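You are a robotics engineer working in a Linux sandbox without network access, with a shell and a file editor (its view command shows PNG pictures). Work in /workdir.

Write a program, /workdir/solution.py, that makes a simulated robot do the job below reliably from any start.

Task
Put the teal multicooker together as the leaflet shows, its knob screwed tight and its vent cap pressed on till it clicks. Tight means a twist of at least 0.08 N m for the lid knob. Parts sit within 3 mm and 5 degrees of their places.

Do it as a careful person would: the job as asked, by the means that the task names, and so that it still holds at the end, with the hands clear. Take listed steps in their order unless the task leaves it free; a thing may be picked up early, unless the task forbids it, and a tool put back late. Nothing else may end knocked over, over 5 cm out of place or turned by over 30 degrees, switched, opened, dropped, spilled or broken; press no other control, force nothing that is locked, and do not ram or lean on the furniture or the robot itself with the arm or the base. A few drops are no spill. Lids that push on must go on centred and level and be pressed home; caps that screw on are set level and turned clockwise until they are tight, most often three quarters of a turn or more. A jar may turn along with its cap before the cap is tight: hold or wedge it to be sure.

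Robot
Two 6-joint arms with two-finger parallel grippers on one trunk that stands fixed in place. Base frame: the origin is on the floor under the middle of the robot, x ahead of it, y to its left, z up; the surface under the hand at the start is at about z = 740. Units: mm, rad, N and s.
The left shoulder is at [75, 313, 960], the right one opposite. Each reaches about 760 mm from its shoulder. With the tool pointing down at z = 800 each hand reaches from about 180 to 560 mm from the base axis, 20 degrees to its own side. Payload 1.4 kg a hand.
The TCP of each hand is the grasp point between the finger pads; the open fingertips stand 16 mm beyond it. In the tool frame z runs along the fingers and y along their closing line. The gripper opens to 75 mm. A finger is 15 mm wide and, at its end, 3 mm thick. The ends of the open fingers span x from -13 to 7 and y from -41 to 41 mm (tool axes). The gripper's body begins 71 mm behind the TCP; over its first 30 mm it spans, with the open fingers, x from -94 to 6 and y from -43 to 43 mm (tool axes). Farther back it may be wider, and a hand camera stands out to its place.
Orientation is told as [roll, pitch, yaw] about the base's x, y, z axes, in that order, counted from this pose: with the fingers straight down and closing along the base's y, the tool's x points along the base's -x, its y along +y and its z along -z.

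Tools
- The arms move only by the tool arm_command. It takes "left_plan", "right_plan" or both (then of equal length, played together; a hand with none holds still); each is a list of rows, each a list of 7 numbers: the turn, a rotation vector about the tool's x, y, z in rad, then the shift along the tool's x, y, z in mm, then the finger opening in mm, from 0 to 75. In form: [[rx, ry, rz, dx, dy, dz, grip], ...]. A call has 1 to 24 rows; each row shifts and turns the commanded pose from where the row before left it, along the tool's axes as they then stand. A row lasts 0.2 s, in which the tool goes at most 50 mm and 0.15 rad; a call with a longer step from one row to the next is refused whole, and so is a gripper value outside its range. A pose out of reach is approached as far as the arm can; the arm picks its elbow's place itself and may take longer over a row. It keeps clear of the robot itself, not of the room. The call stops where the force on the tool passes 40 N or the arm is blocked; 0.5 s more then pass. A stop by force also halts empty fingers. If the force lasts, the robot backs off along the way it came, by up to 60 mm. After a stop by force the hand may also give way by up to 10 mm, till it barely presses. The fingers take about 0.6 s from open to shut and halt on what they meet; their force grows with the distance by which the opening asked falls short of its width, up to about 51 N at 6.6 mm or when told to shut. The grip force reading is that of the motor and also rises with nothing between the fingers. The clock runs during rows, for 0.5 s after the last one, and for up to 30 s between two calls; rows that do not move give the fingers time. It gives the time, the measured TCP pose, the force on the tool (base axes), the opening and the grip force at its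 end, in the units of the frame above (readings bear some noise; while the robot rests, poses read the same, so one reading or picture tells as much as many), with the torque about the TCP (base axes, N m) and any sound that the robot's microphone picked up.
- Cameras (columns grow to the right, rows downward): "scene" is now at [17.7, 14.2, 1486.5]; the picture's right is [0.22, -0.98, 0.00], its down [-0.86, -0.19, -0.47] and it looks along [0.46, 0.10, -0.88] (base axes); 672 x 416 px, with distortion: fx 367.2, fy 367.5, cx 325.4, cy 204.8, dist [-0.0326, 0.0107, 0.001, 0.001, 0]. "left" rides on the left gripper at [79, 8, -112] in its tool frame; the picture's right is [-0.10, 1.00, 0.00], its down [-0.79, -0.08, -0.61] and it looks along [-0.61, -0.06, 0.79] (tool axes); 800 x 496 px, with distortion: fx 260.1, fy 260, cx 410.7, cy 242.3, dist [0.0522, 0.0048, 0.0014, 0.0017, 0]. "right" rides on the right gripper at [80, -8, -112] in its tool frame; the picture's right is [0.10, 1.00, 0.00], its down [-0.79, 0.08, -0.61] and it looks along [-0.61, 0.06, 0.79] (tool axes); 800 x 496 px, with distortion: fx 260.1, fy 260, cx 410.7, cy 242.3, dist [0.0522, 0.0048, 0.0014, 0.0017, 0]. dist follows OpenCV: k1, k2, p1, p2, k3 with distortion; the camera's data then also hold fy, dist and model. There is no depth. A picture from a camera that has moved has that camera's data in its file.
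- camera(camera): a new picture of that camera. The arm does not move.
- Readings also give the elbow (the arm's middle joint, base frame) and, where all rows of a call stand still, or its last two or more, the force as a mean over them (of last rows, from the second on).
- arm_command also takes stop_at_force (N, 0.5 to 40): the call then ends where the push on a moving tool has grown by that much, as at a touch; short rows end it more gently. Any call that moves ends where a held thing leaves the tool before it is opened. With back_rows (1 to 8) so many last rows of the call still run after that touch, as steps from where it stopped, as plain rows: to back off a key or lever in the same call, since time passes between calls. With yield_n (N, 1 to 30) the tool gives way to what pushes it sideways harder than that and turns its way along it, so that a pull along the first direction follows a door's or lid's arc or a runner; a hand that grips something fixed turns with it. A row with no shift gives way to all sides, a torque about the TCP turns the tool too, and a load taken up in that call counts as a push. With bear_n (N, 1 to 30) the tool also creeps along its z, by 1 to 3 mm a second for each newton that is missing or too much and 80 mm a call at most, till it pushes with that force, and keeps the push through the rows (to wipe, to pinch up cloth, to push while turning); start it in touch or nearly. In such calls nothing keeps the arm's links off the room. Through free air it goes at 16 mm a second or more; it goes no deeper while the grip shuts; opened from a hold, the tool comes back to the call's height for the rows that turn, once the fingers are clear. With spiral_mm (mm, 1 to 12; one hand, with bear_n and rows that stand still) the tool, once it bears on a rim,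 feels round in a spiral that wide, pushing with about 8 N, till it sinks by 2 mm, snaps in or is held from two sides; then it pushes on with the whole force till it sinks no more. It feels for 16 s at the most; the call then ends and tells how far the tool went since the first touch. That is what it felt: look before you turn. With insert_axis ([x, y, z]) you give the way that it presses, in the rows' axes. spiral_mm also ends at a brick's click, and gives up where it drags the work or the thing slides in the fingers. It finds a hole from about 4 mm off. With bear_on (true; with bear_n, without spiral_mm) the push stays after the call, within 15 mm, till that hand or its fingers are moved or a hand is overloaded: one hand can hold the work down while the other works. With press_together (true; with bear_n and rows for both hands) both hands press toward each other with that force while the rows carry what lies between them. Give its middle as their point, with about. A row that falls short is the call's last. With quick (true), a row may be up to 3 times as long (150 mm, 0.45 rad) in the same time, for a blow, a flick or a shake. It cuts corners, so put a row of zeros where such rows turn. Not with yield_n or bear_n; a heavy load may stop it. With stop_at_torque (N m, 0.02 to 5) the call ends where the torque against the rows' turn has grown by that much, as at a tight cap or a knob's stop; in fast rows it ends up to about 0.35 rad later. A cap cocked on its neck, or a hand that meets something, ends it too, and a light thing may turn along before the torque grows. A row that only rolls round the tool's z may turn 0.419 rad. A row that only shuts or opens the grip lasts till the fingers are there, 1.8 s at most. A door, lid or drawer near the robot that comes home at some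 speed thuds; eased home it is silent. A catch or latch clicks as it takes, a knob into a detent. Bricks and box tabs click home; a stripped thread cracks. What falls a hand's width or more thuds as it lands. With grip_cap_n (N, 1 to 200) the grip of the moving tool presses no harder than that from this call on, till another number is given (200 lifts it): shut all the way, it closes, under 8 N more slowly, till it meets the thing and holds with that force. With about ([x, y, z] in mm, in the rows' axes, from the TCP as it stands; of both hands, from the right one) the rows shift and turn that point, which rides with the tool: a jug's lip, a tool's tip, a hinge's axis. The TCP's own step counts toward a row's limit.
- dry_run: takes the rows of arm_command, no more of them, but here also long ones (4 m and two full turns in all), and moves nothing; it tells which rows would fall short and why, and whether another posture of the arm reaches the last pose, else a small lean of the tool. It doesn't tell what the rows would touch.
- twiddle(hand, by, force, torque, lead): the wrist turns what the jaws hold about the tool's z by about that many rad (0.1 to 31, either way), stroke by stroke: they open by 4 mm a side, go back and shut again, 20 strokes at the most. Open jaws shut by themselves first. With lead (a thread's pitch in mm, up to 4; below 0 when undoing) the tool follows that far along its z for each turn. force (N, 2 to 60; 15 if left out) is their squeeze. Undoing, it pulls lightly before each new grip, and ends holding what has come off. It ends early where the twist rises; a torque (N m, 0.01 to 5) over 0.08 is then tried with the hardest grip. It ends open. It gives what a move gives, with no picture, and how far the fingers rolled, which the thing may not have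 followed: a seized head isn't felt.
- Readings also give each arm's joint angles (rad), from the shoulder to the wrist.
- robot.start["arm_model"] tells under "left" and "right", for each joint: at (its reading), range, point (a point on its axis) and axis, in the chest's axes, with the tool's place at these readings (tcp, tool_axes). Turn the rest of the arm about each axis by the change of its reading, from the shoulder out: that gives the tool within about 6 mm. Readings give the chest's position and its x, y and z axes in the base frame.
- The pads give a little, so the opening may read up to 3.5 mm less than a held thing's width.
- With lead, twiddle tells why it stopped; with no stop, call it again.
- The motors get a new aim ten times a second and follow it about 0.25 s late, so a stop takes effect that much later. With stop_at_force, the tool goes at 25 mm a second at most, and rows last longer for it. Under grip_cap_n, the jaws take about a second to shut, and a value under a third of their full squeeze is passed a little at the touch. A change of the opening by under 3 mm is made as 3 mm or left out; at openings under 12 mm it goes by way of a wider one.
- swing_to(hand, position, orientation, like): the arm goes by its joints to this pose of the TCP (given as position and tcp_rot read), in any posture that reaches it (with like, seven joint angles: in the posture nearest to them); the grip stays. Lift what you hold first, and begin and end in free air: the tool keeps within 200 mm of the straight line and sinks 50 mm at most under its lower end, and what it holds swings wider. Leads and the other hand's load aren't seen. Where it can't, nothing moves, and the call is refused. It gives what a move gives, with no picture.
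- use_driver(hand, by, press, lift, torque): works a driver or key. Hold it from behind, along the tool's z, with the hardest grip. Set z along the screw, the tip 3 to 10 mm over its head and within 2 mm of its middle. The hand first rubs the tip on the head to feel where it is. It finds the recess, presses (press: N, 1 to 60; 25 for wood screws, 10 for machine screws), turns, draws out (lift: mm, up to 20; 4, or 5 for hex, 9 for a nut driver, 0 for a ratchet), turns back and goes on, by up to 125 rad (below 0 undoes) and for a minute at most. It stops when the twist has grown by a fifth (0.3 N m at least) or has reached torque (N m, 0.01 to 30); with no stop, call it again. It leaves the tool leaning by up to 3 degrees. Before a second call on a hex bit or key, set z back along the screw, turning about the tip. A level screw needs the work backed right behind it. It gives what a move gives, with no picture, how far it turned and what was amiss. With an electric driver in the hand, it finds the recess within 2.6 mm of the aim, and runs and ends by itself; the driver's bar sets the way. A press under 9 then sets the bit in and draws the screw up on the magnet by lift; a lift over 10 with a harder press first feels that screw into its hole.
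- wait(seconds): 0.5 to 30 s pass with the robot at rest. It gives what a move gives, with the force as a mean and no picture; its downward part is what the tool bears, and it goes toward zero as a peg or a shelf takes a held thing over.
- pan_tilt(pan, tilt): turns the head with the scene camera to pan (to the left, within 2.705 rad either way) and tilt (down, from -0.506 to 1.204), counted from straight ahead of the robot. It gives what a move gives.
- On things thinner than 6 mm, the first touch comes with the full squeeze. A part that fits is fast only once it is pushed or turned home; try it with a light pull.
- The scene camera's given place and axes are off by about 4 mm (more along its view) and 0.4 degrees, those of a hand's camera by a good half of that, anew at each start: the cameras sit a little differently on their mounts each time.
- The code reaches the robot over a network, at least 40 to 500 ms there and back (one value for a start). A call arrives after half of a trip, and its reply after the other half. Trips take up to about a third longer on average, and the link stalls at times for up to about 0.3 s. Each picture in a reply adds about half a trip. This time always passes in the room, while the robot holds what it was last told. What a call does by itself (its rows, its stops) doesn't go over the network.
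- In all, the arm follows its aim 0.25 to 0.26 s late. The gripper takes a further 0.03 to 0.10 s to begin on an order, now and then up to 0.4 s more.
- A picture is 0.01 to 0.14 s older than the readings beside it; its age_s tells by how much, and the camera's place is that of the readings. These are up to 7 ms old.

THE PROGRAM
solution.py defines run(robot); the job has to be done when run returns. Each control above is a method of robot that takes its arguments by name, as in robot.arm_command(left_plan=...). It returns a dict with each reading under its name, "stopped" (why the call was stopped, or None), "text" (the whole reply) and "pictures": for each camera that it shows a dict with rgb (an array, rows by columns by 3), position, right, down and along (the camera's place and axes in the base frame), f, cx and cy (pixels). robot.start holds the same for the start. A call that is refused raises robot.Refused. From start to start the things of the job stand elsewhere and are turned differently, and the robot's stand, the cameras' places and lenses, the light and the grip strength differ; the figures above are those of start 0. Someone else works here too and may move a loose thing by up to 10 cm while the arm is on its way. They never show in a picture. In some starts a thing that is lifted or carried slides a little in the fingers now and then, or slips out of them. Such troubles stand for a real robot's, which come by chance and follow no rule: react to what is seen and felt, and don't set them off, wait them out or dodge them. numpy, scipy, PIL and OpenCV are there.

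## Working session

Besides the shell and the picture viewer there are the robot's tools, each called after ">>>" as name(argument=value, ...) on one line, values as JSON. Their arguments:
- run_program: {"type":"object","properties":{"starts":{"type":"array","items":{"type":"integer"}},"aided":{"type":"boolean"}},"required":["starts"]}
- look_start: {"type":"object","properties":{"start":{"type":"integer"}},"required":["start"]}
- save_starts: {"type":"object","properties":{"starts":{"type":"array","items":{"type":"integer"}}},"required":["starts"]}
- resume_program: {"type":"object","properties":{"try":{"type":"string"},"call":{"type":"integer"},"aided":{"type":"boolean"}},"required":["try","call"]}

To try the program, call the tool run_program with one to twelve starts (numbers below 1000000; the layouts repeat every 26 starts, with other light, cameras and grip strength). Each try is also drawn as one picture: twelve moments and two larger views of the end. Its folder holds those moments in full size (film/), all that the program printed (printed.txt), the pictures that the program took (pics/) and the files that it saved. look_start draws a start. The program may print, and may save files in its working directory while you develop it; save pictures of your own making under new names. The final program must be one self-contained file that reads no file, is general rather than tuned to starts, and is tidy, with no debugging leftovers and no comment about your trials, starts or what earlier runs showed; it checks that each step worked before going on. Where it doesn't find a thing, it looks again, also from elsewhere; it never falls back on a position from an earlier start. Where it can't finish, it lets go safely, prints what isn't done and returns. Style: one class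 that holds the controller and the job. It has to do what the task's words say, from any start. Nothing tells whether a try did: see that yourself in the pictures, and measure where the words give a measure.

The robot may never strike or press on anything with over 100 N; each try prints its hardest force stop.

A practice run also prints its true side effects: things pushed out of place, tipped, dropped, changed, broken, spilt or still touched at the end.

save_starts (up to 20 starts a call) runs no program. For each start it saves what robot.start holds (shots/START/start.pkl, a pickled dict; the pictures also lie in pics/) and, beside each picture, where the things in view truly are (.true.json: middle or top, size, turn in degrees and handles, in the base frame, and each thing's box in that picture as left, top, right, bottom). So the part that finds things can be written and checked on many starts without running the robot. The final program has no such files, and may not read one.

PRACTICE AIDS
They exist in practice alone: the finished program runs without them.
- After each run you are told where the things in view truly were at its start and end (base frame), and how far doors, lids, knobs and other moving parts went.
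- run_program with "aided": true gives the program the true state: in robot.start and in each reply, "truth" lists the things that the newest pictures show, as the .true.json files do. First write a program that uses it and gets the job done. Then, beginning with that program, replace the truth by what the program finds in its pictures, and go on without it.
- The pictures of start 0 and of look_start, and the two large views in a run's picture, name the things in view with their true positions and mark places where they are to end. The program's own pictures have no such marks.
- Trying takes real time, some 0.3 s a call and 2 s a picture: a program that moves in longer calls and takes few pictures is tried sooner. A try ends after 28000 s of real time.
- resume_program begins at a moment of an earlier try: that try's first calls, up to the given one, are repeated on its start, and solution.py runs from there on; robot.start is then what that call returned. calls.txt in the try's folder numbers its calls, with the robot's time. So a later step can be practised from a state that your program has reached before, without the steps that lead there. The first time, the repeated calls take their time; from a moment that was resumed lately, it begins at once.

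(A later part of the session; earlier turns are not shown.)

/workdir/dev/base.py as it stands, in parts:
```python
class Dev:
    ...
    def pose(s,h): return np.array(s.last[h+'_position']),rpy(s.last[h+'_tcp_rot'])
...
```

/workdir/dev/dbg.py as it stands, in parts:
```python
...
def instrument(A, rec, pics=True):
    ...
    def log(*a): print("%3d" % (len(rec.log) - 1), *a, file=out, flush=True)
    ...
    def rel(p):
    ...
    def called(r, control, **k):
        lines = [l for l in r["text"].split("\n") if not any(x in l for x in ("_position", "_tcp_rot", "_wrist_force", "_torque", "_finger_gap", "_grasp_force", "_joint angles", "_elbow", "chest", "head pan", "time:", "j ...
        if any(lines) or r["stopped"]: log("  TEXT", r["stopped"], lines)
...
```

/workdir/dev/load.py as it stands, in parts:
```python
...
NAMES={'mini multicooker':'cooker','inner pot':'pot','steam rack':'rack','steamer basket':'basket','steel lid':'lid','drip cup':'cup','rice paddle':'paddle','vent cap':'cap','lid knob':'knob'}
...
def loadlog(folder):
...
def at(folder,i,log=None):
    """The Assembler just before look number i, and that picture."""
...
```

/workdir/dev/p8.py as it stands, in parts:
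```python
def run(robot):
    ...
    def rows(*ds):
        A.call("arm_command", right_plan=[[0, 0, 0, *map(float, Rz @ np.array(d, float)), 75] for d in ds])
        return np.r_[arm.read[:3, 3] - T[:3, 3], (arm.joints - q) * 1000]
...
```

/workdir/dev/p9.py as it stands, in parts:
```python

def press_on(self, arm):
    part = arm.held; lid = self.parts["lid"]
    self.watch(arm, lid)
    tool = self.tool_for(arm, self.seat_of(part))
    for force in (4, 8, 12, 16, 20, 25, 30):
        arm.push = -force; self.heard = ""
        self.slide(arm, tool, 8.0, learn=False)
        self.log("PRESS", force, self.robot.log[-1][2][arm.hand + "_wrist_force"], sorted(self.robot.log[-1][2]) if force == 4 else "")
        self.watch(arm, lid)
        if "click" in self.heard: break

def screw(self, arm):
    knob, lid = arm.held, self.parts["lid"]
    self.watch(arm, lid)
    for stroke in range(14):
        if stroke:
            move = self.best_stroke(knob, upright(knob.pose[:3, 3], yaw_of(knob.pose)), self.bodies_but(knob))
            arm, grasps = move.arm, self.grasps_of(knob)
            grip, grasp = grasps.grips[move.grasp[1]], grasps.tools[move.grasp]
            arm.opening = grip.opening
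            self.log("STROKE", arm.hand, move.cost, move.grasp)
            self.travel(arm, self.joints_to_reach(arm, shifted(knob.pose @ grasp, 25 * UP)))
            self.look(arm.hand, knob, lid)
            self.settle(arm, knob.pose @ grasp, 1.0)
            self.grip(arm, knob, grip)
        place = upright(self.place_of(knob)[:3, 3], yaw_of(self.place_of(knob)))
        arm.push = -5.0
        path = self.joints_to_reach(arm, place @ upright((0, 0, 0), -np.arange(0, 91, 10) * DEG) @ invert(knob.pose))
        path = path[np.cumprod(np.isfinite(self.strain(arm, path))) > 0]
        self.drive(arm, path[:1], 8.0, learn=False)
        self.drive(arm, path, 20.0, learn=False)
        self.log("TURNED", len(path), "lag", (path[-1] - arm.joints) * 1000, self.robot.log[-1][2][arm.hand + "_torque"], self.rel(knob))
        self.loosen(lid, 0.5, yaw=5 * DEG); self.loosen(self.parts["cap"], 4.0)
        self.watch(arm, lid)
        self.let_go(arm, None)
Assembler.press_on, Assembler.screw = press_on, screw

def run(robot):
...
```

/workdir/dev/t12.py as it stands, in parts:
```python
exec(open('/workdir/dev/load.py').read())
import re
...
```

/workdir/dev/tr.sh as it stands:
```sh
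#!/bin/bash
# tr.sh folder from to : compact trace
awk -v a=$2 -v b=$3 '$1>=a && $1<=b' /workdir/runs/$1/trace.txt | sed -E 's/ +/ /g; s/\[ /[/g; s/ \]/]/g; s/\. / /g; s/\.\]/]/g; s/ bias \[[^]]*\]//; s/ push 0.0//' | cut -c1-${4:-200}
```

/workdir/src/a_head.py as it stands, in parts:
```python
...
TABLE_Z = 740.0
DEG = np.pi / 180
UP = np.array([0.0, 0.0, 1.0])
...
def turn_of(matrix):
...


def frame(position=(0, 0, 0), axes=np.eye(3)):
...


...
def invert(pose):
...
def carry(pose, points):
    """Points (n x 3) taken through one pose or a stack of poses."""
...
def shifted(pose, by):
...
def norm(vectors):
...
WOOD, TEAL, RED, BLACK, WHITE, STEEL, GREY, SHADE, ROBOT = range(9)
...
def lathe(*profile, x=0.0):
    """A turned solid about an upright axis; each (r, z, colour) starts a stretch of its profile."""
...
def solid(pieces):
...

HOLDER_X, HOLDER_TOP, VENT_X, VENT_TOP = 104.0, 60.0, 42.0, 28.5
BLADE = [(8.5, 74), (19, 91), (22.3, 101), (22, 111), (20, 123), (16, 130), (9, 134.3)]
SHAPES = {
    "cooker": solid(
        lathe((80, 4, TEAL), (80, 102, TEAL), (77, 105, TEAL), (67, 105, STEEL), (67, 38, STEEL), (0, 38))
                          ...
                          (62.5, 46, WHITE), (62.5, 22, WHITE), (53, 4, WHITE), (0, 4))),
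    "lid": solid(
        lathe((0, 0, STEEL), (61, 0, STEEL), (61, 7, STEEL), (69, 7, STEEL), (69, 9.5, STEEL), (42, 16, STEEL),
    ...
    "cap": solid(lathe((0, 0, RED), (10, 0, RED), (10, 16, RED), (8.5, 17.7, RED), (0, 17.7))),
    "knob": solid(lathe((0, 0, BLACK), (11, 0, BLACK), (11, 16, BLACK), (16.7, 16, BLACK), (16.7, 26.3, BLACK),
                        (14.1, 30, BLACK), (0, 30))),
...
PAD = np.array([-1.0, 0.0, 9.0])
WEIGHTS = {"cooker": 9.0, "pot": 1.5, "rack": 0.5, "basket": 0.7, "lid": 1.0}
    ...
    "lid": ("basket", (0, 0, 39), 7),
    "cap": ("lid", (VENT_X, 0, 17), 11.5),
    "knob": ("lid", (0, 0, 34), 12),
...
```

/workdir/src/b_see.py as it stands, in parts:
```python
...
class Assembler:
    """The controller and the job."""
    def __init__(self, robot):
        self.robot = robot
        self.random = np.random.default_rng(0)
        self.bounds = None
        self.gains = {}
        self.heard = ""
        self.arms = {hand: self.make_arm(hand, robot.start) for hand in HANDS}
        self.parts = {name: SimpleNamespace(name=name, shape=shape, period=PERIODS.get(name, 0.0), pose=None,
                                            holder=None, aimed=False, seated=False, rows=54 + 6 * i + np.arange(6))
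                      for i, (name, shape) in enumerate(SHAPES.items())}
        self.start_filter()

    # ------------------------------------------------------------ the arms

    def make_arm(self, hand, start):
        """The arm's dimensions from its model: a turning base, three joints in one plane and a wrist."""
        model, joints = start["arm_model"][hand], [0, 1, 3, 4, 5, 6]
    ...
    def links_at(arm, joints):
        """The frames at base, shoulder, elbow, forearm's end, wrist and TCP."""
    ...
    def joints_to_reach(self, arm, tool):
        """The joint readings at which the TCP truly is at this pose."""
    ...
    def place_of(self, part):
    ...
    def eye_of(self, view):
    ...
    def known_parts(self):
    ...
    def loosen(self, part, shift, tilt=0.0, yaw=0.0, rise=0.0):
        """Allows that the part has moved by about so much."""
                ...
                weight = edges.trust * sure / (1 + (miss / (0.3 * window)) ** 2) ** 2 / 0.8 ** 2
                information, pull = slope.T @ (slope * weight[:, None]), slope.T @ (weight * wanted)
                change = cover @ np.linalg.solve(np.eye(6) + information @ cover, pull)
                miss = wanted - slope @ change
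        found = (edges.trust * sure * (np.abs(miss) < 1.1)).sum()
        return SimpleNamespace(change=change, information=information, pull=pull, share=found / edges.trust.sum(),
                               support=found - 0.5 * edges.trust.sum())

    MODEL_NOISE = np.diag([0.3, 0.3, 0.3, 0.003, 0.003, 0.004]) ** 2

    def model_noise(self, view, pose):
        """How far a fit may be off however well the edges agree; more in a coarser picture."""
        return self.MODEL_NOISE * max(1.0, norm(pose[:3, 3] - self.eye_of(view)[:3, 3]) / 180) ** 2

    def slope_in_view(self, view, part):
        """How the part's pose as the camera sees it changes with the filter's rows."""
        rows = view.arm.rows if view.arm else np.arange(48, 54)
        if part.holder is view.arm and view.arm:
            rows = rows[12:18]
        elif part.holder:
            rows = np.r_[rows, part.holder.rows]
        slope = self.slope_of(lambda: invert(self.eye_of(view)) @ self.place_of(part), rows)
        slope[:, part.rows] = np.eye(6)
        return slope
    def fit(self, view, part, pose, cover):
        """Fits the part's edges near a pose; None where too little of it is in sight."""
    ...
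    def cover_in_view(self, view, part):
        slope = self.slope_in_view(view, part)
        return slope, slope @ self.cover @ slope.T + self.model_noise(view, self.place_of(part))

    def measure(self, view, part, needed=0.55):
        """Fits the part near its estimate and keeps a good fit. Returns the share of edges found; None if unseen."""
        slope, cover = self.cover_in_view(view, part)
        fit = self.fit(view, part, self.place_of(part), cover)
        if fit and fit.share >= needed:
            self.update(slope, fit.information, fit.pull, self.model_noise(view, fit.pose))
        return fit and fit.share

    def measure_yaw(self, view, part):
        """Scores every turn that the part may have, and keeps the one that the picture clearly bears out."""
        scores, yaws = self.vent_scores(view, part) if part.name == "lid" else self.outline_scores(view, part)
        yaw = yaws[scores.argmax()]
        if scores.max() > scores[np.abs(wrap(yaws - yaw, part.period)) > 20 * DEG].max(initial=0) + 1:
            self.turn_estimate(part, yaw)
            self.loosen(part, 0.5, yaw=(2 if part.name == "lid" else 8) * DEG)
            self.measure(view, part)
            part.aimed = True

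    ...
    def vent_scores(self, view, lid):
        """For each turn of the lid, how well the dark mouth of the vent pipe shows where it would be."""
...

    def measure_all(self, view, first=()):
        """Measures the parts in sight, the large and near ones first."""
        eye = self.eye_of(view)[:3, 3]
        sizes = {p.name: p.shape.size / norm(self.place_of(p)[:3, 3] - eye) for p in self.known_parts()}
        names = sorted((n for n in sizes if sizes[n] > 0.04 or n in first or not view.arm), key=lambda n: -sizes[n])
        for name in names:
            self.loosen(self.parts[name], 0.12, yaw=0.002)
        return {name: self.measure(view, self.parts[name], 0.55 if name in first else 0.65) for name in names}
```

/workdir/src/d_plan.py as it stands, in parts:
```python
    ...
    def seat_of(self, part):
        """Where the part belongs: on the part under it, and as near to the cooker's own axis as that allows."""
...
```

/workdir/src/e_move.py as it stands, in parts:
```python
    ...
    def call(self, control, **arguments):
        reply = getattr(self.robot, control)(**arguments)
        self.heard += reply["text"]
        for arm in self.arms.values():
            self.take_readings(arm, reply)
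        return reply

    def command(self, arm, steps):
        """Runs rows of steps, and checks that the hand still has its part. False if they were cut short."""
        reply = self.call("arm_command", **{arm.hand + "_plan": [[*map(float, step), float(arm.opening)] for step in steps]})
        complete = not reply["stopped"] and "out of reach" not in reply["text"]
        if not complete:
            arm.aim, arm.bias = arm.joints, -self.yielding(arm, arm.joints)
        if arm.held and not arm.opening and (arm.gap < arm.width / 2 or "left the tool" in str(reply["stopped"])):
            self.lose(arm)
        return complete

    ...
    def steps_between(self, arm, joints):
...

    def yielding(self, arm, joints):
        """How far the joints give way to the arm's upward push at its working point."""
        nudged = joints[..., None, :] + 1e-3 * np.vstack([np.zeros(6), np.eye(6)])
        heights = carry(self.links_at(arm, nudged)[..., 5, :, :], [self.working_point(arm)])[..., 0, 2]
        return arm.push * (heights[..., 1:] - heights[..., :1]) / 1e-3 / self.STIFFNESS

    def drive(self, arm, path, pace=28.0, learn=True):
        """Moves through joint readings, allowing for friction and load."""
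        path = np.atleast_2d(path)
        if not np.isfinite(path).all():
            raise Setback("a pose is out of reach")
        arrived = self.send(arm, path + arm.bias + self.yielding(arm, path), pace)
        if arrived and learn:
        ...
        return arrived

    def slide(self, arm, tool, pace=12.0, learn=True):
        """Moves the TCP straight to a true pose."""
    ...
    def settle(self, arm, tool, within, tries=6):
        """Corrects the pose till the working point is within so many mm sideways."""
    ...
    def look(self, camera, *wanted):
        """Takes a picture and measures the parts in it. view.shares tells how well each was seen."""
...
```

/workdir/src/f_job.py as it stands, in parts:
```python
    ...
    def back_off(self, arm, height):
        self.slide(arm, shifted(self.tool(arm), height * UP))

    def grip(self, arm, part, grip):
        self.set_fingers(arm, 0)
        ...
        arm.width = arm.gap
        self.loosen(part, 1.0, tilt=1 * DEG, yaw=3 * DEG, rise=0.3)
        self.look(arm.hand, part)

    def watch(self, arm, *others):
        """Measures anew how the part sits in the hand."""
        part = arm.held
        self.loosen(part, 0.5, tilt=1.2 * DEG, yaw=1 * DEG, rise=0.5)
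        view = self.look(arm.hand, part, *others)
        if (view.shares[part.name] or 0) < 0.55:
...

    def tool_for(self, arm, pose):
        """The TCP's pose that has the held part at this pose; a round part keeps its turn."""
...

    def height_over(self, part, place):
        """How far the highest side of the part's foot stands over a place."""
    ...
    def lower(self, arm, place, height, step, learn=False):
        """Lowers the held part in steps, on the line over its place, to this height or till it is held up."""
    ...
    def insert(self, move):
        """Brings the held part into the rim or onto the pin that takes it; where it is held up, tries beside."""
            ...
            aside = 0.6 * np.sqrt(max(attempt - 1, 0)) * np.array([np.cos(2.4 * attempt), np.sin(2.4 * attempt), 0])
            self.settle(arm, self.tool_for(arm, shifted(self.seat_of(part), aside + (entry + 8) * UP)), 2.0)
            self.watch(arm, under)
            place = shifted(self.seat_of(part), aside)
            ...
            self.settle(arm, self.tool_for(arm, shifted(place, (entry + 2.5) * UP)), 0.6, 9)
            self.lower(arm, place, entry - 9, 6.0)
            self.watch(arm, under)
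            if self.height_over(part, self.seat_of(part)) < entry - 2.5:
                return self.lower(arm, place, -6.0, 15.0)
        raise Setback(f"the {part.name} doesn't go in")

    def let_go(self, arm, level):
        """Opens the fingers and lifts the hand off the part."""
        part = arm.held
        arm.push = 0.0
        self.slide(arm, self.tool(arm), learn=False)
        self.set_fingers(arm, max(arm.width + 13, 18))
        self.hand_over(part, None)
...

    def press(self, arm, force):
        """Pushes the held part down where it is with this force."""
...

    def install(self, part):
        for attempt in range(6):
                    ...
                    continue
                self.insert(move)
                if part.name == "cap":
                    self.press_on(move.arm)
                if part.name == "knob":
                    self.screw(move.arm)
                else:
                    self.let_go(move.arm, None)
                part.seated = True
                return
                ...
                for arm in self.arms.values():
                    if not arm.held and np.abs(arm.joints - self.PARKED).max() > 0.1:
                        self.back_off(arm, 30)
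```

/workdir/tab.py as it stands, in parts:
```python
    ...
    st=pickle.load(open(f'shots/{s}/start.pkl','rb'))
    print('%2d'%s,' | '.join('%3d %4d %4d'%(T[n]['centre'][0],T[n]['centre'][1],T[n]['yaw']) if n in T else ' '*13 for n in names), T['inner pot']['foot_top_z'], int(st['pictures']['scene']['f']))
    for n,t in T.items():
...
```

```bash
cd /workdir && dev/tr.sh 014_start3 184 212 330 | sed -E 's/look right [a-z0-9. ]*(cap[0-9.]+)[a-z0-9. ]*/look \1 /'; echo ...;  dev/tr.sh 014_start3 262 281 330| sed -E 's/look right [a-z0-9. ]*(cap[0-9.]+)[a-z0-9. ]*/look \1 /' | cut -c1-250
```

```text
184 look cap0.97 | cap [578.9 -345.1 761.6] inhand [7.2 -0.2 18] [0.3 -0.6 -0.2] ERR [0.9 4.9 0.4] ttilt 0
184 INSERT cap
186 travel right [70.7 72.1 104.7 73.7 176.9 -25.3]
187 look cap0.96 | cap [470.8 90.1 943.3] off [4.3 -2.8 39.7] tilt 1.7 yaw 0.0 inhand [7.1 -0.2 18.1] [0.2 -0.9 -0.2] ERR [0.6 8 0.1] ttilt 1 | lid [445.2 56.8 886.4] off [-1.1 0.1 0.2] tilt 0.2 yaw 0.2 ERR [0.2 6.8 0.4] ttilt 0 dyaw 0
188 slide r miss [1 -0.9 4.2] off [1 -0.9 23.7] tilt 0.4 yaw 0.0 
189 slide r miss [-0.5 0.5 2.3] off [-0.5 0.5 21.8] tilt 0.5 yaw 0.0 
190 look cap0.95 | cap [466.4 93.7 925.4] off [-0.1 0.6 21.8] tilt 0.5 yaw 0.0 inhand [6.8 -0.3 18.4] [0.4 -0.5 -0.3] ERR [0.3 8.7 0.2] ttilt 1 | lid [445.1 57 886.4] off [-1.1 0.1 0.2] tilt 0.3 yaw 0.1 ERR [0.1 6.9 0.4] ttilt 0 dyaw 0
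191 slide r miss [0.8 -0.6 1] off [0.8 -0.6 19.7] tilt 0.2 yaw 0.0 
192 slide r miss [-1.5 0.3 -2.1] off [-1.5 0.3 13.7] tilt 0.4 yaw 0.0 
193 slide r miss [-0.5 -0.9 -1.1] off [-0.5 -0.9 13.4] tilt 0.3 yaw 0.0 
194 slide r miss [-1.8 -0.1 -0.8] off [-1.8 -0.1 13.2] tilt 0.3 yaw 0.0 
195 slide r miss [-0.8 2.2 -1.3] off [-0.8 2.2 12.7] tilt 0.0 yaw 0.0 
196 slide r miss [0.5 0.8 -1.4] off [0.5 0.8 12.6] tilt 0.1 yaw 0.0 
197 slide r miss [0.7 0.5 -1.3] off [0.7 0.5 12.7] tilt 0.1 yaw 0.0 
198 slide r miss [1.8 1.9 3.8] off [1.8 1.9 10.5] tilt 0.6 yaw 0.0 
199 slide r miss [2.9 1.6 7.4] off [2.9 1.6 9.9] tilt 0.9 yaw 0.0 
200 look cap0.91 | cap [468.2 95.5 913.8] off [1.2 2.6 10.2] tilt 1.2 yaw 0.0 inhand [6.8 -0.1 18.5] [0.4 -0.7 -0.4] ERR [1.1 7.4 -0.3] ttilt 1 | lid [445.6 56.9 886.5] off [-0.7 -0 0.2] tilt 0.3 yaw 0.1 ERR [0.5 5.8 0.5] ttilt 0 dyaw -1
201 slide r miss [-0.4 0.2 0.9] off [-0.4 0.2 20.4] tilt 0.3 yaw 0.0 
202 look cap0.95 | cap [466.4 93.4 923.9] off [-0.8 0.7 20.2] tilt 0.2 yaw 0.0 inhand [6.6 -0.2 18.7] [0.4 -0.6 -0.4] ERR [1.4 7.4 -0.2] ttilt 0 | lid [445.7 56.8 886.5] off [-0.5 -0.1 0.3] tilt 0.4 yaw -0.0 ERR [0.6 5.7 0.5] ttilt 0 dyaw -1
203 slide r miss [-0.4 0.7 2.6] off [-0.4 0.7 19.8] tilt 0.2 yaw 0.0 
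204 slide r miss [-0.4 0.7 1.4] off [-0.4 0.7 15.9] tilt 0.2 yaw 0.0 
205 slide r miss [-0.6 0.9 -0.4] off [-0.6 0.9 13.6] tilt 0.4 yaw 0.0 
206 slide r miss [0.2 0.3 -2.1] off [0.2 0.3 11.9] tilt 0.3 yaw 0.0 
207 slide r miss [0 0.6 -2.5] off [0 0.6 11.5] tilt 0.3 yaw 0.0 
208 slide r miss [0.6 0.3 -1.9] off [0.6 0.3 12.1] tilt 0.1 yaw 0.0 
209 slide r miss [0.4 0.3 -2.4] off [0.4 0.3 11.6] tilt 0.2 yaw 0.0 
210 slide r miss [-0.1 0.1 -1.1] off [-0.1 0.1 12.9] tilt 0.2 yaw 0.0 
211 slide r miss [0.4 1.8 4.2] off [0.4 1.8 11.1] tilt 0.6 yaw 0.0 
212 slide r miss [1.6 1.8 7.3] off [1.6 1.8 9.8] tilt 1.0 yaw 0.0 
...
262 look cap0.95 | cap [468 92.3 923.7] off [1.1 -0.2 19.9] tilt 0.4 yaw 0.0 inhand [6 -0.1 19.6] [0.1 -1.7 -0.1] ERR [1 9.3 -0.5] ttilt 1 | lid [445.3 56.6 886.4] off [-0.7 -0.2 0.3] tilt 0.5 yaw -0.3 ERR [0.2 6.5 0.4] ttilt 0 dyaw -1
263 slide r miss [0.3 -1.2 -1.4] off [-0.1 0.1 15.5] tilt 0.3 yaw 0.0 
264 slide r miss [0.2 0.3 0.6] off [-0.1 1.6 15.1] tilt 0.2 yaw 0.0 
265 slide r miss [2.5 -0.7 1.2] off [2.1 0.6 10.3] tilt 0.5 yaw 0.0 
266 slide r miss [0.8 2.1 4.5] off [0.4 3.3 7.6] tilt 0.8 yaw 0.0 
267 slide r miss [1 1.8 4.8] off [0.6 3.1 7.3] tilt 0.6 yaw 0.0 
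268 look cap0.91 | cap [467.9 95.4 911] off [0.9 2.9 7.2] tilt 1.0 yaw 0.0 inhand [6 -0.1 19.6] [0.3 -2 -0.3] ERR [0.7 9.3 -0.2] ttilt 1 | lid [445.3 56.6 886.5] off [-0.7 -0.2 0.3] tilt 0.5 yaw -0.3 ERR [0.2 6.5 0.5] ttilt 0 dyaw -1
269 slide r miss [0.4 2.1 7.3] off [0 3.4 1.3] tilt 0.9 yaw 0.0 
270 look cap0.95 | cap [467.5 95.7 905.2] off [0.7 3.2 1.4] tilt 0.9 yaw 0.0 inhand [6 -0.1 19.6] [0.4 -1.9 -0.4] ERR [1.4 9.6 0] ttilt 1 | lid [445.2 56.6 886.5] off [-0.9 -0.2 0.3] tilt 0.5 yaw -0.3 ERR [0.1 7.4 0.5] ttilt 0 dyaw -1
271 slide r miss [1 1.9 0.2] push -4 off [1 1.9 0.2] tilt 0.3 yaw 0.0 
271 PRESS 4 [-3.5, -1.9, 3.0] ['chest axes', 'chest position', 'head pan, tilt', 'left_elbow', 'left_finger_gap', 'left_grasp_force', 'left_joint angles', 'left_position', 'left_tcp_rot', 'left_torque', 'left_wrist_force', 'pictures', "right joints a
272 look cap0.96 | cap [467.7 94.6 904.5] off [0.8 2.4 0.7] tilt 0.4 yaw 0.0 inhand [6 -0.2 19.5] [0.6 -1.9 -0.5] ERR [1.6 8.6 -0.7] ttilt 1 | lid [445.2 56.3 886.4] off [-0.9 -0.5 0.2] tilt 0.5 yaw -0.3 ERR [0.1 7.2 0.4] ttilt 0 dyaw -1
273 slide r miss [0.4 2 -0.6] push -8 off [0.4 2.3 -0.6] tilt 0.3 yaw 0.0 
273 PRESS 8 [-5.7, -4.3, 4.3] 
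274 look cap0.95 | cap [467.5 94.3 903.8] off [0.7 2.3 0.1] tilt 0.5 yaw 0.0 inhand [6 -0.2 19.5] [0.7 -1.9 -0.6] ERR [1.4 8.4 -1.4] ttilt 1 | lid [445.1 56.1 886.4] off [-1 -0.7 0.2] tilt 0.5 yaw -0.3 ERR [0 6.9 0.4] ttilt 0 dyaw -1
275 slide r miss [-0.2 0.7 -1.6] push -12 off [-0.1 1.1 -1.5] tilt 0.6 yaw 0.0 
275 PRESS 12 [-0.4, 0.0, 10.9] 
276 look cap0.96 | cap [466.8 93.1 903] off [0.2 1.5 -0.7] tilt 0.8 yaw 0.0 inhand [6 -0.2 19.5] [0.8 -1.8 -0.7] ERR [0.8 7.2 -2.2] ttilt 1 | lid [445 55.8 886.3] off [-1.1 -0.9 0.1] tilt 0.5 yaw -0.3 ERR [-0 6.7 0.3] ttilt 0 dyaw -1
277 TEXT None ['heard: snap']
277 slide r miss [0.4 -0.3 -2.9] push -16 off [0.6 0.4 -2.7] tilt 0.8 yaw 0.0 
277 PRESS 16 [3.0, 2.5, 15.7] 
278 look right lid0.39 pad0.30 | cap [465.3 93.2 900.5] off [-1.3 1.6 -3.2] tilt 0.9 yaw 0.0 inhand [6 -0.2 19.5] [0.8 -1.8 -0.7] ERR [-0.7 7.4 -3.7] ttilt 1 | lid [445 55.8 886.3] off [-1.1 -0.9 0.1] tilt 0.5 yaw -0.3 ERR [-0 6.7 0.3] ttilt 0 dyaw -
279 TEXT stopped in row 4 (right hand): the arm was blocked; the commanded pose is now the measured one ['stops so far: 1', 'stopped in row 4 (right hand): the arm was blocked; the commanded pose is now the measured one']
279 slide r miss [4.2 5.7 2.7] push -20 off [4.4 6.4 2.8] tilt 1.5 yaw 0.0 STOPPED
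279 PRESS 20 [0.3, 1.2, 0.5] 
280 look cap0.96 | cap [468.7 95.8 904.4] off [1.7 3.7 0.7] tilt 1.9 yaw 0.0 inhand [6 0.1 19.5] [1.8 -1.3 -1.5] ERR [1.4 8.9 -0.7] ttilt 1 | lid [445.4 56.2 886.4] off [-0.7 -0.6 0.3] tilt 0.5 yaw -0.3 ERR [-0.7 6 -0.6] ttilt 0 dyaw -1
281 TEXT None ['stops so far: 1']
281 slide r miss [1.4 2.5 -0.8] push -25 off [1 3.1 -0.6] tilt 2.1 yaw 0.0 
281 PRESS 25 [3.1, 2.6, 3.0] 
```

```bash
cd /workdir && ls runs/014_start3/o19* runs/014_start3/o27*; python3 - <<'EOF'
import cv2,numpy as np,glob
fs=[f for f in sorted(glob.glob('/workdir/runs/014_start3/o*.jpg')) if 185<=int(f[-7:-4])<=280]
fs=[fs[1],fs[2],fs[-8],fs[-4],fs[-3],fs[-2]]; print([f[-7:-4] for f in fs])
ims=[cv2.imread(f)[250:650,570:1070] for f in fs]
cv2.imwrite('/workdir/v.png',np.vstack([np.hstack(ims[:3]),np.hstack(ims[3:])]))
EOF
```

```text
runs/014_start3/o190.jpg
runs/014_start3/o270.jpg
runs/014_start3/o272.jpg
runs/014_start3/o274.jpg
runs/014_start3/o276.jpg
runs/014_start3/o278.jpg
['190', '200', '262', '274', '276', '278']
```

View /workdir/v.png

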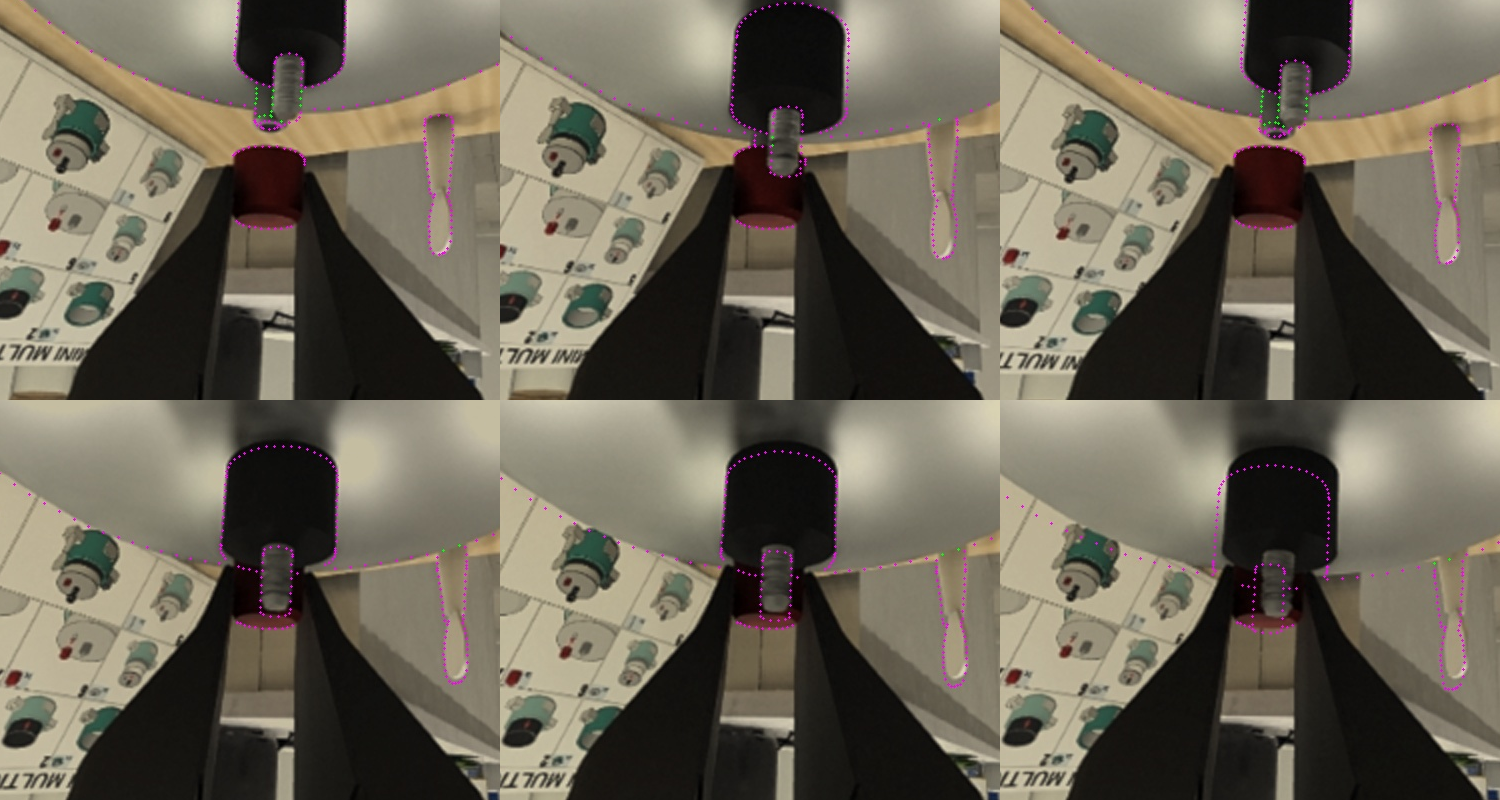

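```bash
cd /workdir && cat > dev/t15.py <<'EOF'
exec(open('/workdir/dev/load.py').read())
F='/workdir/runs/014_start3'; log=loadlog(F)
for i in (272,274,276,278):
    A,v=at(F,i,log); a=A.arms['right']; d=invert(A.links_at(a,a.joints)[5])@A.links_at(a,a.aim)[5]
    print(i,a.push,(a.aim-a.joints)*1000,A.links_at(a,a.aim)[5][:3,3]-A.links_at(a,a.joints)[5][:3,3],norm(d[:3,3]),norm(turn_of(d[:3,:3])))
print(np.round(log[279][1]['right_plan'],3).tolist()); print(log[279][2]['text']); print(log[277][2]['text'][-300:]); print({k:v for k,v in log[277][2].items() if 'hear' in k or 'sound' in k})
for i in range(268,284):
    T={NAMES[t['name']]:t for t in log[i][2].get('truth',[]) if t['name'] in NAMES}
    if 'cap' in T and 'lid' in T and log[i][0]=='camera': print(i,np.subtract(T['cap']['centre'],T['lid']['centre']),T['lid']['yaw'],T['cap']['foot_top_z'],T['lid']['foot_top_z'])
EOF
python3 dev/t15.py
```

```text
272 -4 [ 0.  30.5  9.4 55.7 -7.3  0.6] [-11.5 -11.5 -24.7] 29.59201572756603 0.09601310335297385
274 -8 [ -1.6  54.6  32.2  93.9 -10.2  -1. ] [-23.2 -23.5 -47.1] 57.517859059015706 0.18091029805678238
276 -12 [ -0.9  81.4  49.1 133.9 -17.7   0.4] [-35.5 -35.2 -67.3] 83.85203982689325 0.2651453179159667
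278 -16 [ -3.5 109.1  59.2 184.1 -23.7   0.2] [-48.  -49.2 -84.7] 109.10815527344057 0.3533304790119035
[[-0.002, 0.014, 0.002, 3.84, 0.344, 1.958, 0.0], [-0.004, 0.03, 0.004, 7.939, 0.721, 4.009, 0.0], [-0.004, 0.03, 0.004, 7.844, 0.71, 4.014, 0.0], [-0.002, 0.014, 0.002, 3.727, 0.332, 1.963, 0.0]]
time: 321.5
left_position: [345.1, 304.4, 1268.1]
left_tcp_rot: [0.035, -1.147, -0.009]
left_wrist_force: [-0.3, 0.8, 0.5]
left_torque: [0.03, -0.01, -0.01]
left_finger_gap: 17.7
left_grasp_force: 0.0
left_joint angles: [0.0, -0.351, 0.0, 1.25, 1.094, 1.599, -0.003]
left_elbow: [-10.9, 300.0, 1207.9]
right_position: [469.0, 81.0, 923.4]
right_tcp_rot: [0.017, -0.667, 0.985]
right_wrist_force: [0.3, 1.2, 0.5]
right_torque: [0.15, -0.08, 0.05]
right_finger_gap: 19.0
right_grasp_force: 55.3
right_joint angles: [0.712, 0.735, 0.0, 1.136, 0.625, 1.386, -0.216]
right_elbow: [209.1, -171.0, 1156.1]
right joints allow a turn about the tool's z of: [2.269, -1.745]
chest position: [0.1, 0.1, 960.2]
chest axes: [[1.0, 0.0, 0.0], [0.0, 1.0, 0.0], [0.0, 0.0, 1.0]]
head pan, tilt: [0.049, 1.0]
stops so far: 1
stopped in row 4 (right hand): the arm was blocked; the commanded pose is now the measured one
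.71, 0.737, 0.0, 1.143, 0.648, 1.395, -0.22]
right_elbow: [209.1, -171.0, 1156.1]
right joints allow a turn about the tool's z of: [2.269, -1.745]
chest position: [-0.1, 0.0, 960.2]
chest axes: [[1.0, 0.0, 0.0003], [0.0, 1.0, 0.0001], [-0.0003, -0.0001, 1.0]]
head pan, tilt: [0.049, 1.0]
heard: snap
{'heard': 'snap'}
268 [22. 36. 11.] 60.0 [911.0, 929.0] [886.0, 932.0]
270 [21. 37.  5.] 60.0 [905.0, 924.0] [886.0, 932.0]
272 [21. 37.  5.] 60.0 [905.0, 924.0] [886.0, 932.0]
274 [21. 37.  5.] 60.0 [905.0, 923.0] [886.0, 932.0]
276 [21. 37.  5.] 60.0 [905.0, 923.0] [886.0, 932.0]
278 [21. 37.  4.] 60.0 [904.0, 922.0] [886.0, 932.0]
280 [21. 37.  4.] 60.0 [904.0, 923.0] [886.0, 933.0]
282 [21. 37.  4.] 60.0 [904.0, 922.0] [886.0, 932.0]
```

```bash
cd /workdir && python3 - <<'EOF'
def sub(f,a,b,n=1):
    s=open(f).read(); assert a in s,(f,a); open(f,'w').write(s.replace(a,b,n))
H='src/a_head.py'; B='src/b_see.py'; D='src/d_plan.py'; E='src/e_move.py'; J='src/f_job.py'
sub(H,"104.0, 60.0, 42.0, 28.5","104.0, 60.0, 42.8, 28.5")
sub(H,"(VENT_X, 0, 17), 11.5)","(VENT_X, 0, 18), 10.5)")
s=open(H).read()
a=s.index('    "lid": solid('); b=s.index('    "knob": solid(')
s=s[:a]+'''    "lid": solid(LID + lathe((4.3, 15, GREY), (4.3, VENT_TOP - 1, STEEL), (2.7, VENT_TOP, BLACK), (0, VENT_TOP), x=VENT_X)),
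    "cap": solid(lathe(*CAP)),
'''+s[b:]
s=s.replace('''SHAPES = {
''','''LID = lathe((0, 0, STEEL), (61, 0, STEEL), (61, 7, STEEL), (69, 7, STEEL), (69, 9.5, STEEL), (42, 16, STEEL),
            (11, 18.3, BLACK), (11, 34, BLACK), (2.8, 34, STEEL), (2.8, 46, STEEL), (0, 46))
CAP = [(0, 0, RED), (10, 0, RED), (10, 16, RED), (8.5, 17.7, RED), (0, 17.7, RED)]
CAPPED_LID = solid(LID + lathe(*[(r, z + 18, colour) for r, z, colour in CAP], x=VENT_X))
SHAPES = {
''',1)
open(H,'w').write(s)
sub(B,'''    MODEL_NOISE = np.diag([0.3, 0.3, 0.3, 0.003, 0.003, 0.004]) ** 2

    def model_noise(self, view, pose):
        """How far a fit may be off however well the edges agree; more in a coarser picture."""
        return self.MODEL_NOISE * max(1.0, norm(pose[:3, 3] - self.eye_of(view)[:3, 3]) / 180) ** 2
''','''    MODEL_NOISE = np.diag([0.3, 0.3, 0.3, 0.003, 0.003, 0.004]) ** 2

    def model_noise(self, view, part, pose):
        """How far a fit may be off however well the edges agree: more from afar, and in a small part's distance."""
        sight = carry(invert(pose), [self.eye_of(view)[:3, 3]])[0] - part.shape.middle
        distance = np.r_[sight, 0, 0, 0] * 0.25 / part.shape.size
        return self.MODEL_NOISE * max(1.0, norm(sight) / 180) ** 2 + np.outer(distance, distance)
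''')
s=open(B).read()
s=s.replace("self.model_noise(view, self.place_of(part))","self.model_noise(view, part, self.place_of(part))").replace("self.model_noise(view, fit.pose)","self.model_noise(view, part, fit.pose)")
s=s.replace('''self.vent_scores(view, part) if part.name == "lid" else''','''self.vent_scores(view, part) if part.shape is SHAPES["lid"] else''')
s=s.replace('''(2 if part.name == "lid" else 8) * DEG''','''(2 if part.shape is SHAPES["lid"] else 8) * DEG''')
a=s.index("    def measure_all")
s=s[:a]+'''    def slack_of(self, part):
        """The spread of the small moves that the part makes unnoticed: in the hand it sinks and swings."""
        if not part.holder:
            loose = 0.15 * (part.pose[2, 3] > TABLE_Z + 1)
            return np.diag([0.3, 0.3, loose, loose / 70, loose / 70, 0.004 * bool(part.period)]) ** 2
        tool = invert(part.pose)
        pads = carry(tool, [PAD])[0]
        moves = [np.r_[np.cross(pads, axis), axis] * angle * DEG for axis, angle in zip(tool[:3, :3].T, (0.3, 0.7, 0.3))]
        moves = np.vstack([moves, np.diag([0.15, 0.15, 0.4, 0, 0, 0])]) * [1, 1, 1, 1, 1, bool(part.period)]
        return moves.T @ moves

    def follow(self, view, part):
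        """Measures a part that matters now, allowing for a sudden shift if the picture shows one."""
        cover, slack = self.cover_in_view(view, part)[1], 15 ** 2 * self.slack_of(part)
        near, far = (self.fit(view, part, self.place_of(part), cover + more) for more in (0, slack))
        if far and far.share > max(0.55, near.share + 0.06 if near else 0):
            self.cover[np.ix_(part.rows, part.rows)] += slack
        return self.measure(view, part, 0.5)

    def measure_all(self, view, wanted=()):
        """Measures the parts in sight, the large and near ones first."""
        eye = self.eye_of(view)[:3, 3]
        sizes = {p.name: p.shape.size / norm(self.place_of(p)[:3, 3] - eye) for p in self.known_parts()}
        shares = {}
        for name in sorted(sizes, key=sizes.get, reverse=True):
            part = self.parts[name]
            if name in wanted or not view.arm or sizes[name] > 0.04 and not part.holder:
                self.cover[np.ix_(part.rows, part.rows)] += self.slack_of(part) * (1 if part.holder else 0.2)
                shares[name] = self.follow(view, part) if name in wanted else self.measure(view, part, 0.65)
        return shares
'''
open(B,'w').write(s)
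sub('src/c_find.py',"self.model_noise(view, fit.pose)","self.model_noise(view, part, fit.pose)")
sub(E,"            arm.aim, arm.bias = arm.joints, -self.yielding(arm, arm.joints)","            arm.aim, arm.bias, arm.push = arm.joints, np.zeros(6), max(arm.push, 0.0)")
sub(E,'self.heard += reply["text"]','self.heard += reply.get("heard") or ""')
s=open(J).read()
a=s.index("    def watch"); b=s.index("    def tool_for")
s=s[:a]+'''    def watch(self, arm, *others):
        """Measures anew how the part sits in the hand."""
        return self.look(arm.hand, arm.held, *others)

'''+s[b:]
s=s.replace("self.loosen(part, 1.0, tilt=1 * DEG, yaw=3 * DEG, rise=0.3)\n        self.look(arm.hand, part)","""across = np.r_[part.pose[1, :3], 0, 0, 0]
        self.cover[np.ix_(part.rows, part.rows)] += np.outer(across, across)
        self.loosen(part, 0.3, tilt=0.5 * DEG, yaw=3 * DEG, rise=0.3)
        self.watch(arm)""")
s=s.replace('''            self.lower(arm, place, entry - 9, 6.0)
            self.watch(arm, under)
            if self.height_over(part, self.seat_of(part)) < entry - 2.5:
''','''            self.lower(arm, place, entry - 7, 10.0)
            if self.height_over(part, place) > entry - 4:
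                self.bear_down(arm, self.tool_for(arm, shifted(place, (entry - 7) * UP)), 2.0)
            self.watch(arm, under)
            if self.height_over(part, self.seat_of(part)) < entry - 2.5:
''')
s=s.replace('''            self.settle(arm, self.tool_for(arm, shifted(self.seat_of(part), aside + (entry + 8) * UP)), 2.0)
''','''            arm.push = WEIGHTS.get(part.name, 0.0)
            self.settle(arm, self.tool_for(arm, shifted(self.seat_of(part), aside + (entry + 8) * UP)), 2.0)
''')
s=s.replace('''                return self.lower(arm, place, -6.0, 15.0)
''','''                arm.push = 0.0
                return self.lower(arm, place, -6.0, 15.0)
''')
a=s.index("    def press(self"); b=s.index("    def install")
s=s[:a]+'''    def bear_down(self, arm, tool, force):
        """Pushes the held part down with this force, the TCP being at about this pose."""
        arm.push = -force
        return self.slide(arm, tool, 8.0, learn=False)

    def hardest_push(self, arm, joints):
        """The most that the arm can bear down with before its command is too far ahead of it."""
        sag = self.steps_between(arm, np.array([joints, joints + self.give(arm, joints)]))[0]
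        return min(105 / norm(sag[3:]), 0.34 / norm(sag[:3]))

    def press_on(self, arm):
        """Presses the held cap down, harder and harder, till it clicks."""
        tool = self.tool(arm)
        for force in np.arange(4, min(self.hardest_push(arm, arm.joints), 34), 2.5):
            if self.clicked() or not self.bear_down(arm, tool, force):
                break
        self.bear_down(arm, tool, 0.0)

    def clicked(self):
        return "snap" in self.heard or "click" in self.heard

'''+s[b:]
s=s.replace('''                self.insert(move)
                if part.name == "cap":
                    self.press_on(move.arm)
                if part.name == "knob":
                    self.screw(move.arm)
                else:
                    self.let_go(move.arm, None)
''','''                self.heard = ""
                self.insert(move)
                if part.name == "cap":
                    self.press_on(move.arm)
                if part.name == "knob":
                    self.screw(move.arm)
                else:
                    self.let_go(move.arm, None)
                if part.name == "cap":
                    part.pose, self.parts["lid"].shape = None, CAPPED_LID
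''')
s=s.replace('''                    if not arm.held and np.abs(arm.joints - self.PARKED).max() > 0.1:
                        self.back_off(arm, 30)
''','''                    if not arm.held and np.abs(arm.joints - self.PARKED).max() > 0.1:
                        self.back_off(arm, 30)
''')
s=s.replace('''        self.slide(arm, shifted(self.tool(arm), height * UP))
''','''        """Lifts the hand straight up, as far as the arm reaches."""
        path = self.joints_to_reach(arm, frame(np.outer(np.linspace(0, height, 5), UP)) @ self.tool(arm))
        self.drive(arm, path[np.isfinite(path).all(1)], 12.0)
''')
open(J,'w').write(s)
sub(E,'''    def yielding(self, arm, joints):
        """How far the joints give way to the arm's upward push at its working point."""''','''    def give(self, arm, joints):
        """How far the joints give way to each newton that bears down on the working point."""''')
sub(E,"return arm.push * (heights[..., 1:]","return (heights[..., 1:]")
sub(E,"self.yielding(arm, path)","arm.push * self.give(arm, path)")
s=open('dev/p9.py').read()
a=s.index("def press_on"); b=s.index("def screw")
s=s[:a]+s[b:]
s=s.replace("Assembler.press_on, Assembler.screw = press_on, screw","Assembler.screw = screw").replace('''self.loosen(lid, 0.5, yaw=5 * DEG); self.loosen(self.parts["cap"], 4.0)
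        self.watch(arm, lid)
        self.let_go(arm, None)''','''self.let_go(arm, None)
        self.measure_yaw(self.look(arm.hand, lid, knob), lid)
        T = self.T; self.log("AFTER", self.rel(knob), self.rel(lid), "true", T["knob"]["foot_top_z"], T["lid"]["foot_top_z"], T["knob"]["yaw"], T["lid"]["yaw"])''')
s=s.replace('''        self.drive(arm, path[:1], 8.0, learn=False)''','''        self.drive(arm, path[:1], 8.0, learn=False); self.log("READY", self.robot.log[-1][2][arm.hand + "_torque"])''')
open('dev/p9.py','w').write(s)
sub('dev/dbg.py','"mean force"))','"mean force", "stops so far"))')
EOF
./mk.sh dev/rec.py dev/dbg.py dev/p9.py
```

```text
1602 solution.py
```

>>> run_program(starts=[3,5], aided=true)

```text
start 3: the program ran to its end; ended at 825 s after 517 calls; force stops 0; side effects: none; picture: runs/015_start3/film.png
truly, at the start (base frame, mm): mini multicooker middle [525.0, 34.0, 792.0], turned -7.0 degrees; inner pot middle [431.0, 326.0, 782.0], turned 97.0 degrees; steam rack middle [618.0, -186.0, 765.0], turned -41.0 degrees; steamer basket middle [614.0, 289.0, 763.0], turned -124.0 degrees; steel lid middle [441.0, -186.0, 763.0], turned 176.0 degrees; drip cup middle [376.0, 202.0, 766.0], turned 64.0 degrees; rice paddle middle [471.0, 470.0, 807.0], turned 150.0 degrees; vent cap middle [579.0, -347.0, 749.0], turned 103.0 degrees; lid knob middle [523.0, -334.0, 755.0], turned -32.0 degrees
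truly, at the end (base frame, mm): mini multicooker middle [447.0, 47.0, 792.0], turned 45.0 degrees; inner pot middle [444.0, 48.0, 822.0], turned 64.0 degrees; steamer basket middle [443.0, 48.0, 870.0], turned -172.0 degrees; steel lid middle [442.0, 49.0, 909.0], turned 38.0 degrees; drip cup middle [367.0, -31.0, 811.0], turned 45.0 degrees; rice paddle middle [518.0, 122.0, 842.0], turned 44.0 degrees; vent cap middle [476.0, 75.0, 914.0], turned 159.0 degrees; lid knob middle [442.0, 49.0, 936.0], turned -119.0 degrees
the cooker isn't where it was
solution.py:1158: RuntimeWarning: invalid value encountered in scalar multiply
  cost = lengths.sum() / 100 + self.strain(arm, path[1:3]).sum() * bool(attempt) / 4

start 5: the program ran to its end; ended at 818 s after 524 calls; force stops 1, the hardest at 40 N; side effects: none; picture: runs/015_start5/film.png
truly, at the start (base frame, mm): mini multicooker middle [441.0, -10.0, 792.0], turned 174.0 degrees; inner pot middle [324.0, 348.0, 782.0], turned -74.0 degrees; steam rack middle [532.0, -295.0, 765.0], turned -105.0 degrees; steamer basket middle [520.0, 247.0, 763.0], turned -103.0 degrees; steel lid middle [346.0, -301.0, 763.0], turned -42.0 degrees; drip cup middle [396.0, 189.0, 766.0], turned 121.0 degrees; rice paddle middle [498.0, 371.0, 807.0], turned 46.0 degrees; vent cap middle [554.0, -431.0, 749.0], turned -113.0 degrees; lid knob middle [444.0, -441.0, 755.0], turned 52.0 degrees; rice cooker cord middle [604.0, 638.0, 922.0]
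truly, at the end (base frame, mm): mini multicooker middle [336.0, -4.0, 792.0], turned 60.0 degrees; inner pot middle [335.0, -3.0, 822.0], turned -122.0 degrees; steamer basket middle [335.0, -4.0, 870.0], turned -137.0 degrees; steel lid middle [335.0, -4.0, 909.0], turned 58.0 degrees; drip cup middle [283.0, -93.0, 821.0], turned 152.0 degrees; rice paddle middle [386.0, 87.0, 842.0], turned 60.0 degrees; vent cap middle [358.0, 32.0, 913.0], turned -56.0 degrees; lid knob middle [335.0, -4.0, 936.0], turned -56.0 degrees
the cooker isn't where it was
solution.py:1158: RuntimeWarning: invalid value encountered in scalar multiply
  cost = lengths.sum() / 100 + self.strain(arm, path[1:3]).sum() * bool(attempt) / 4
```

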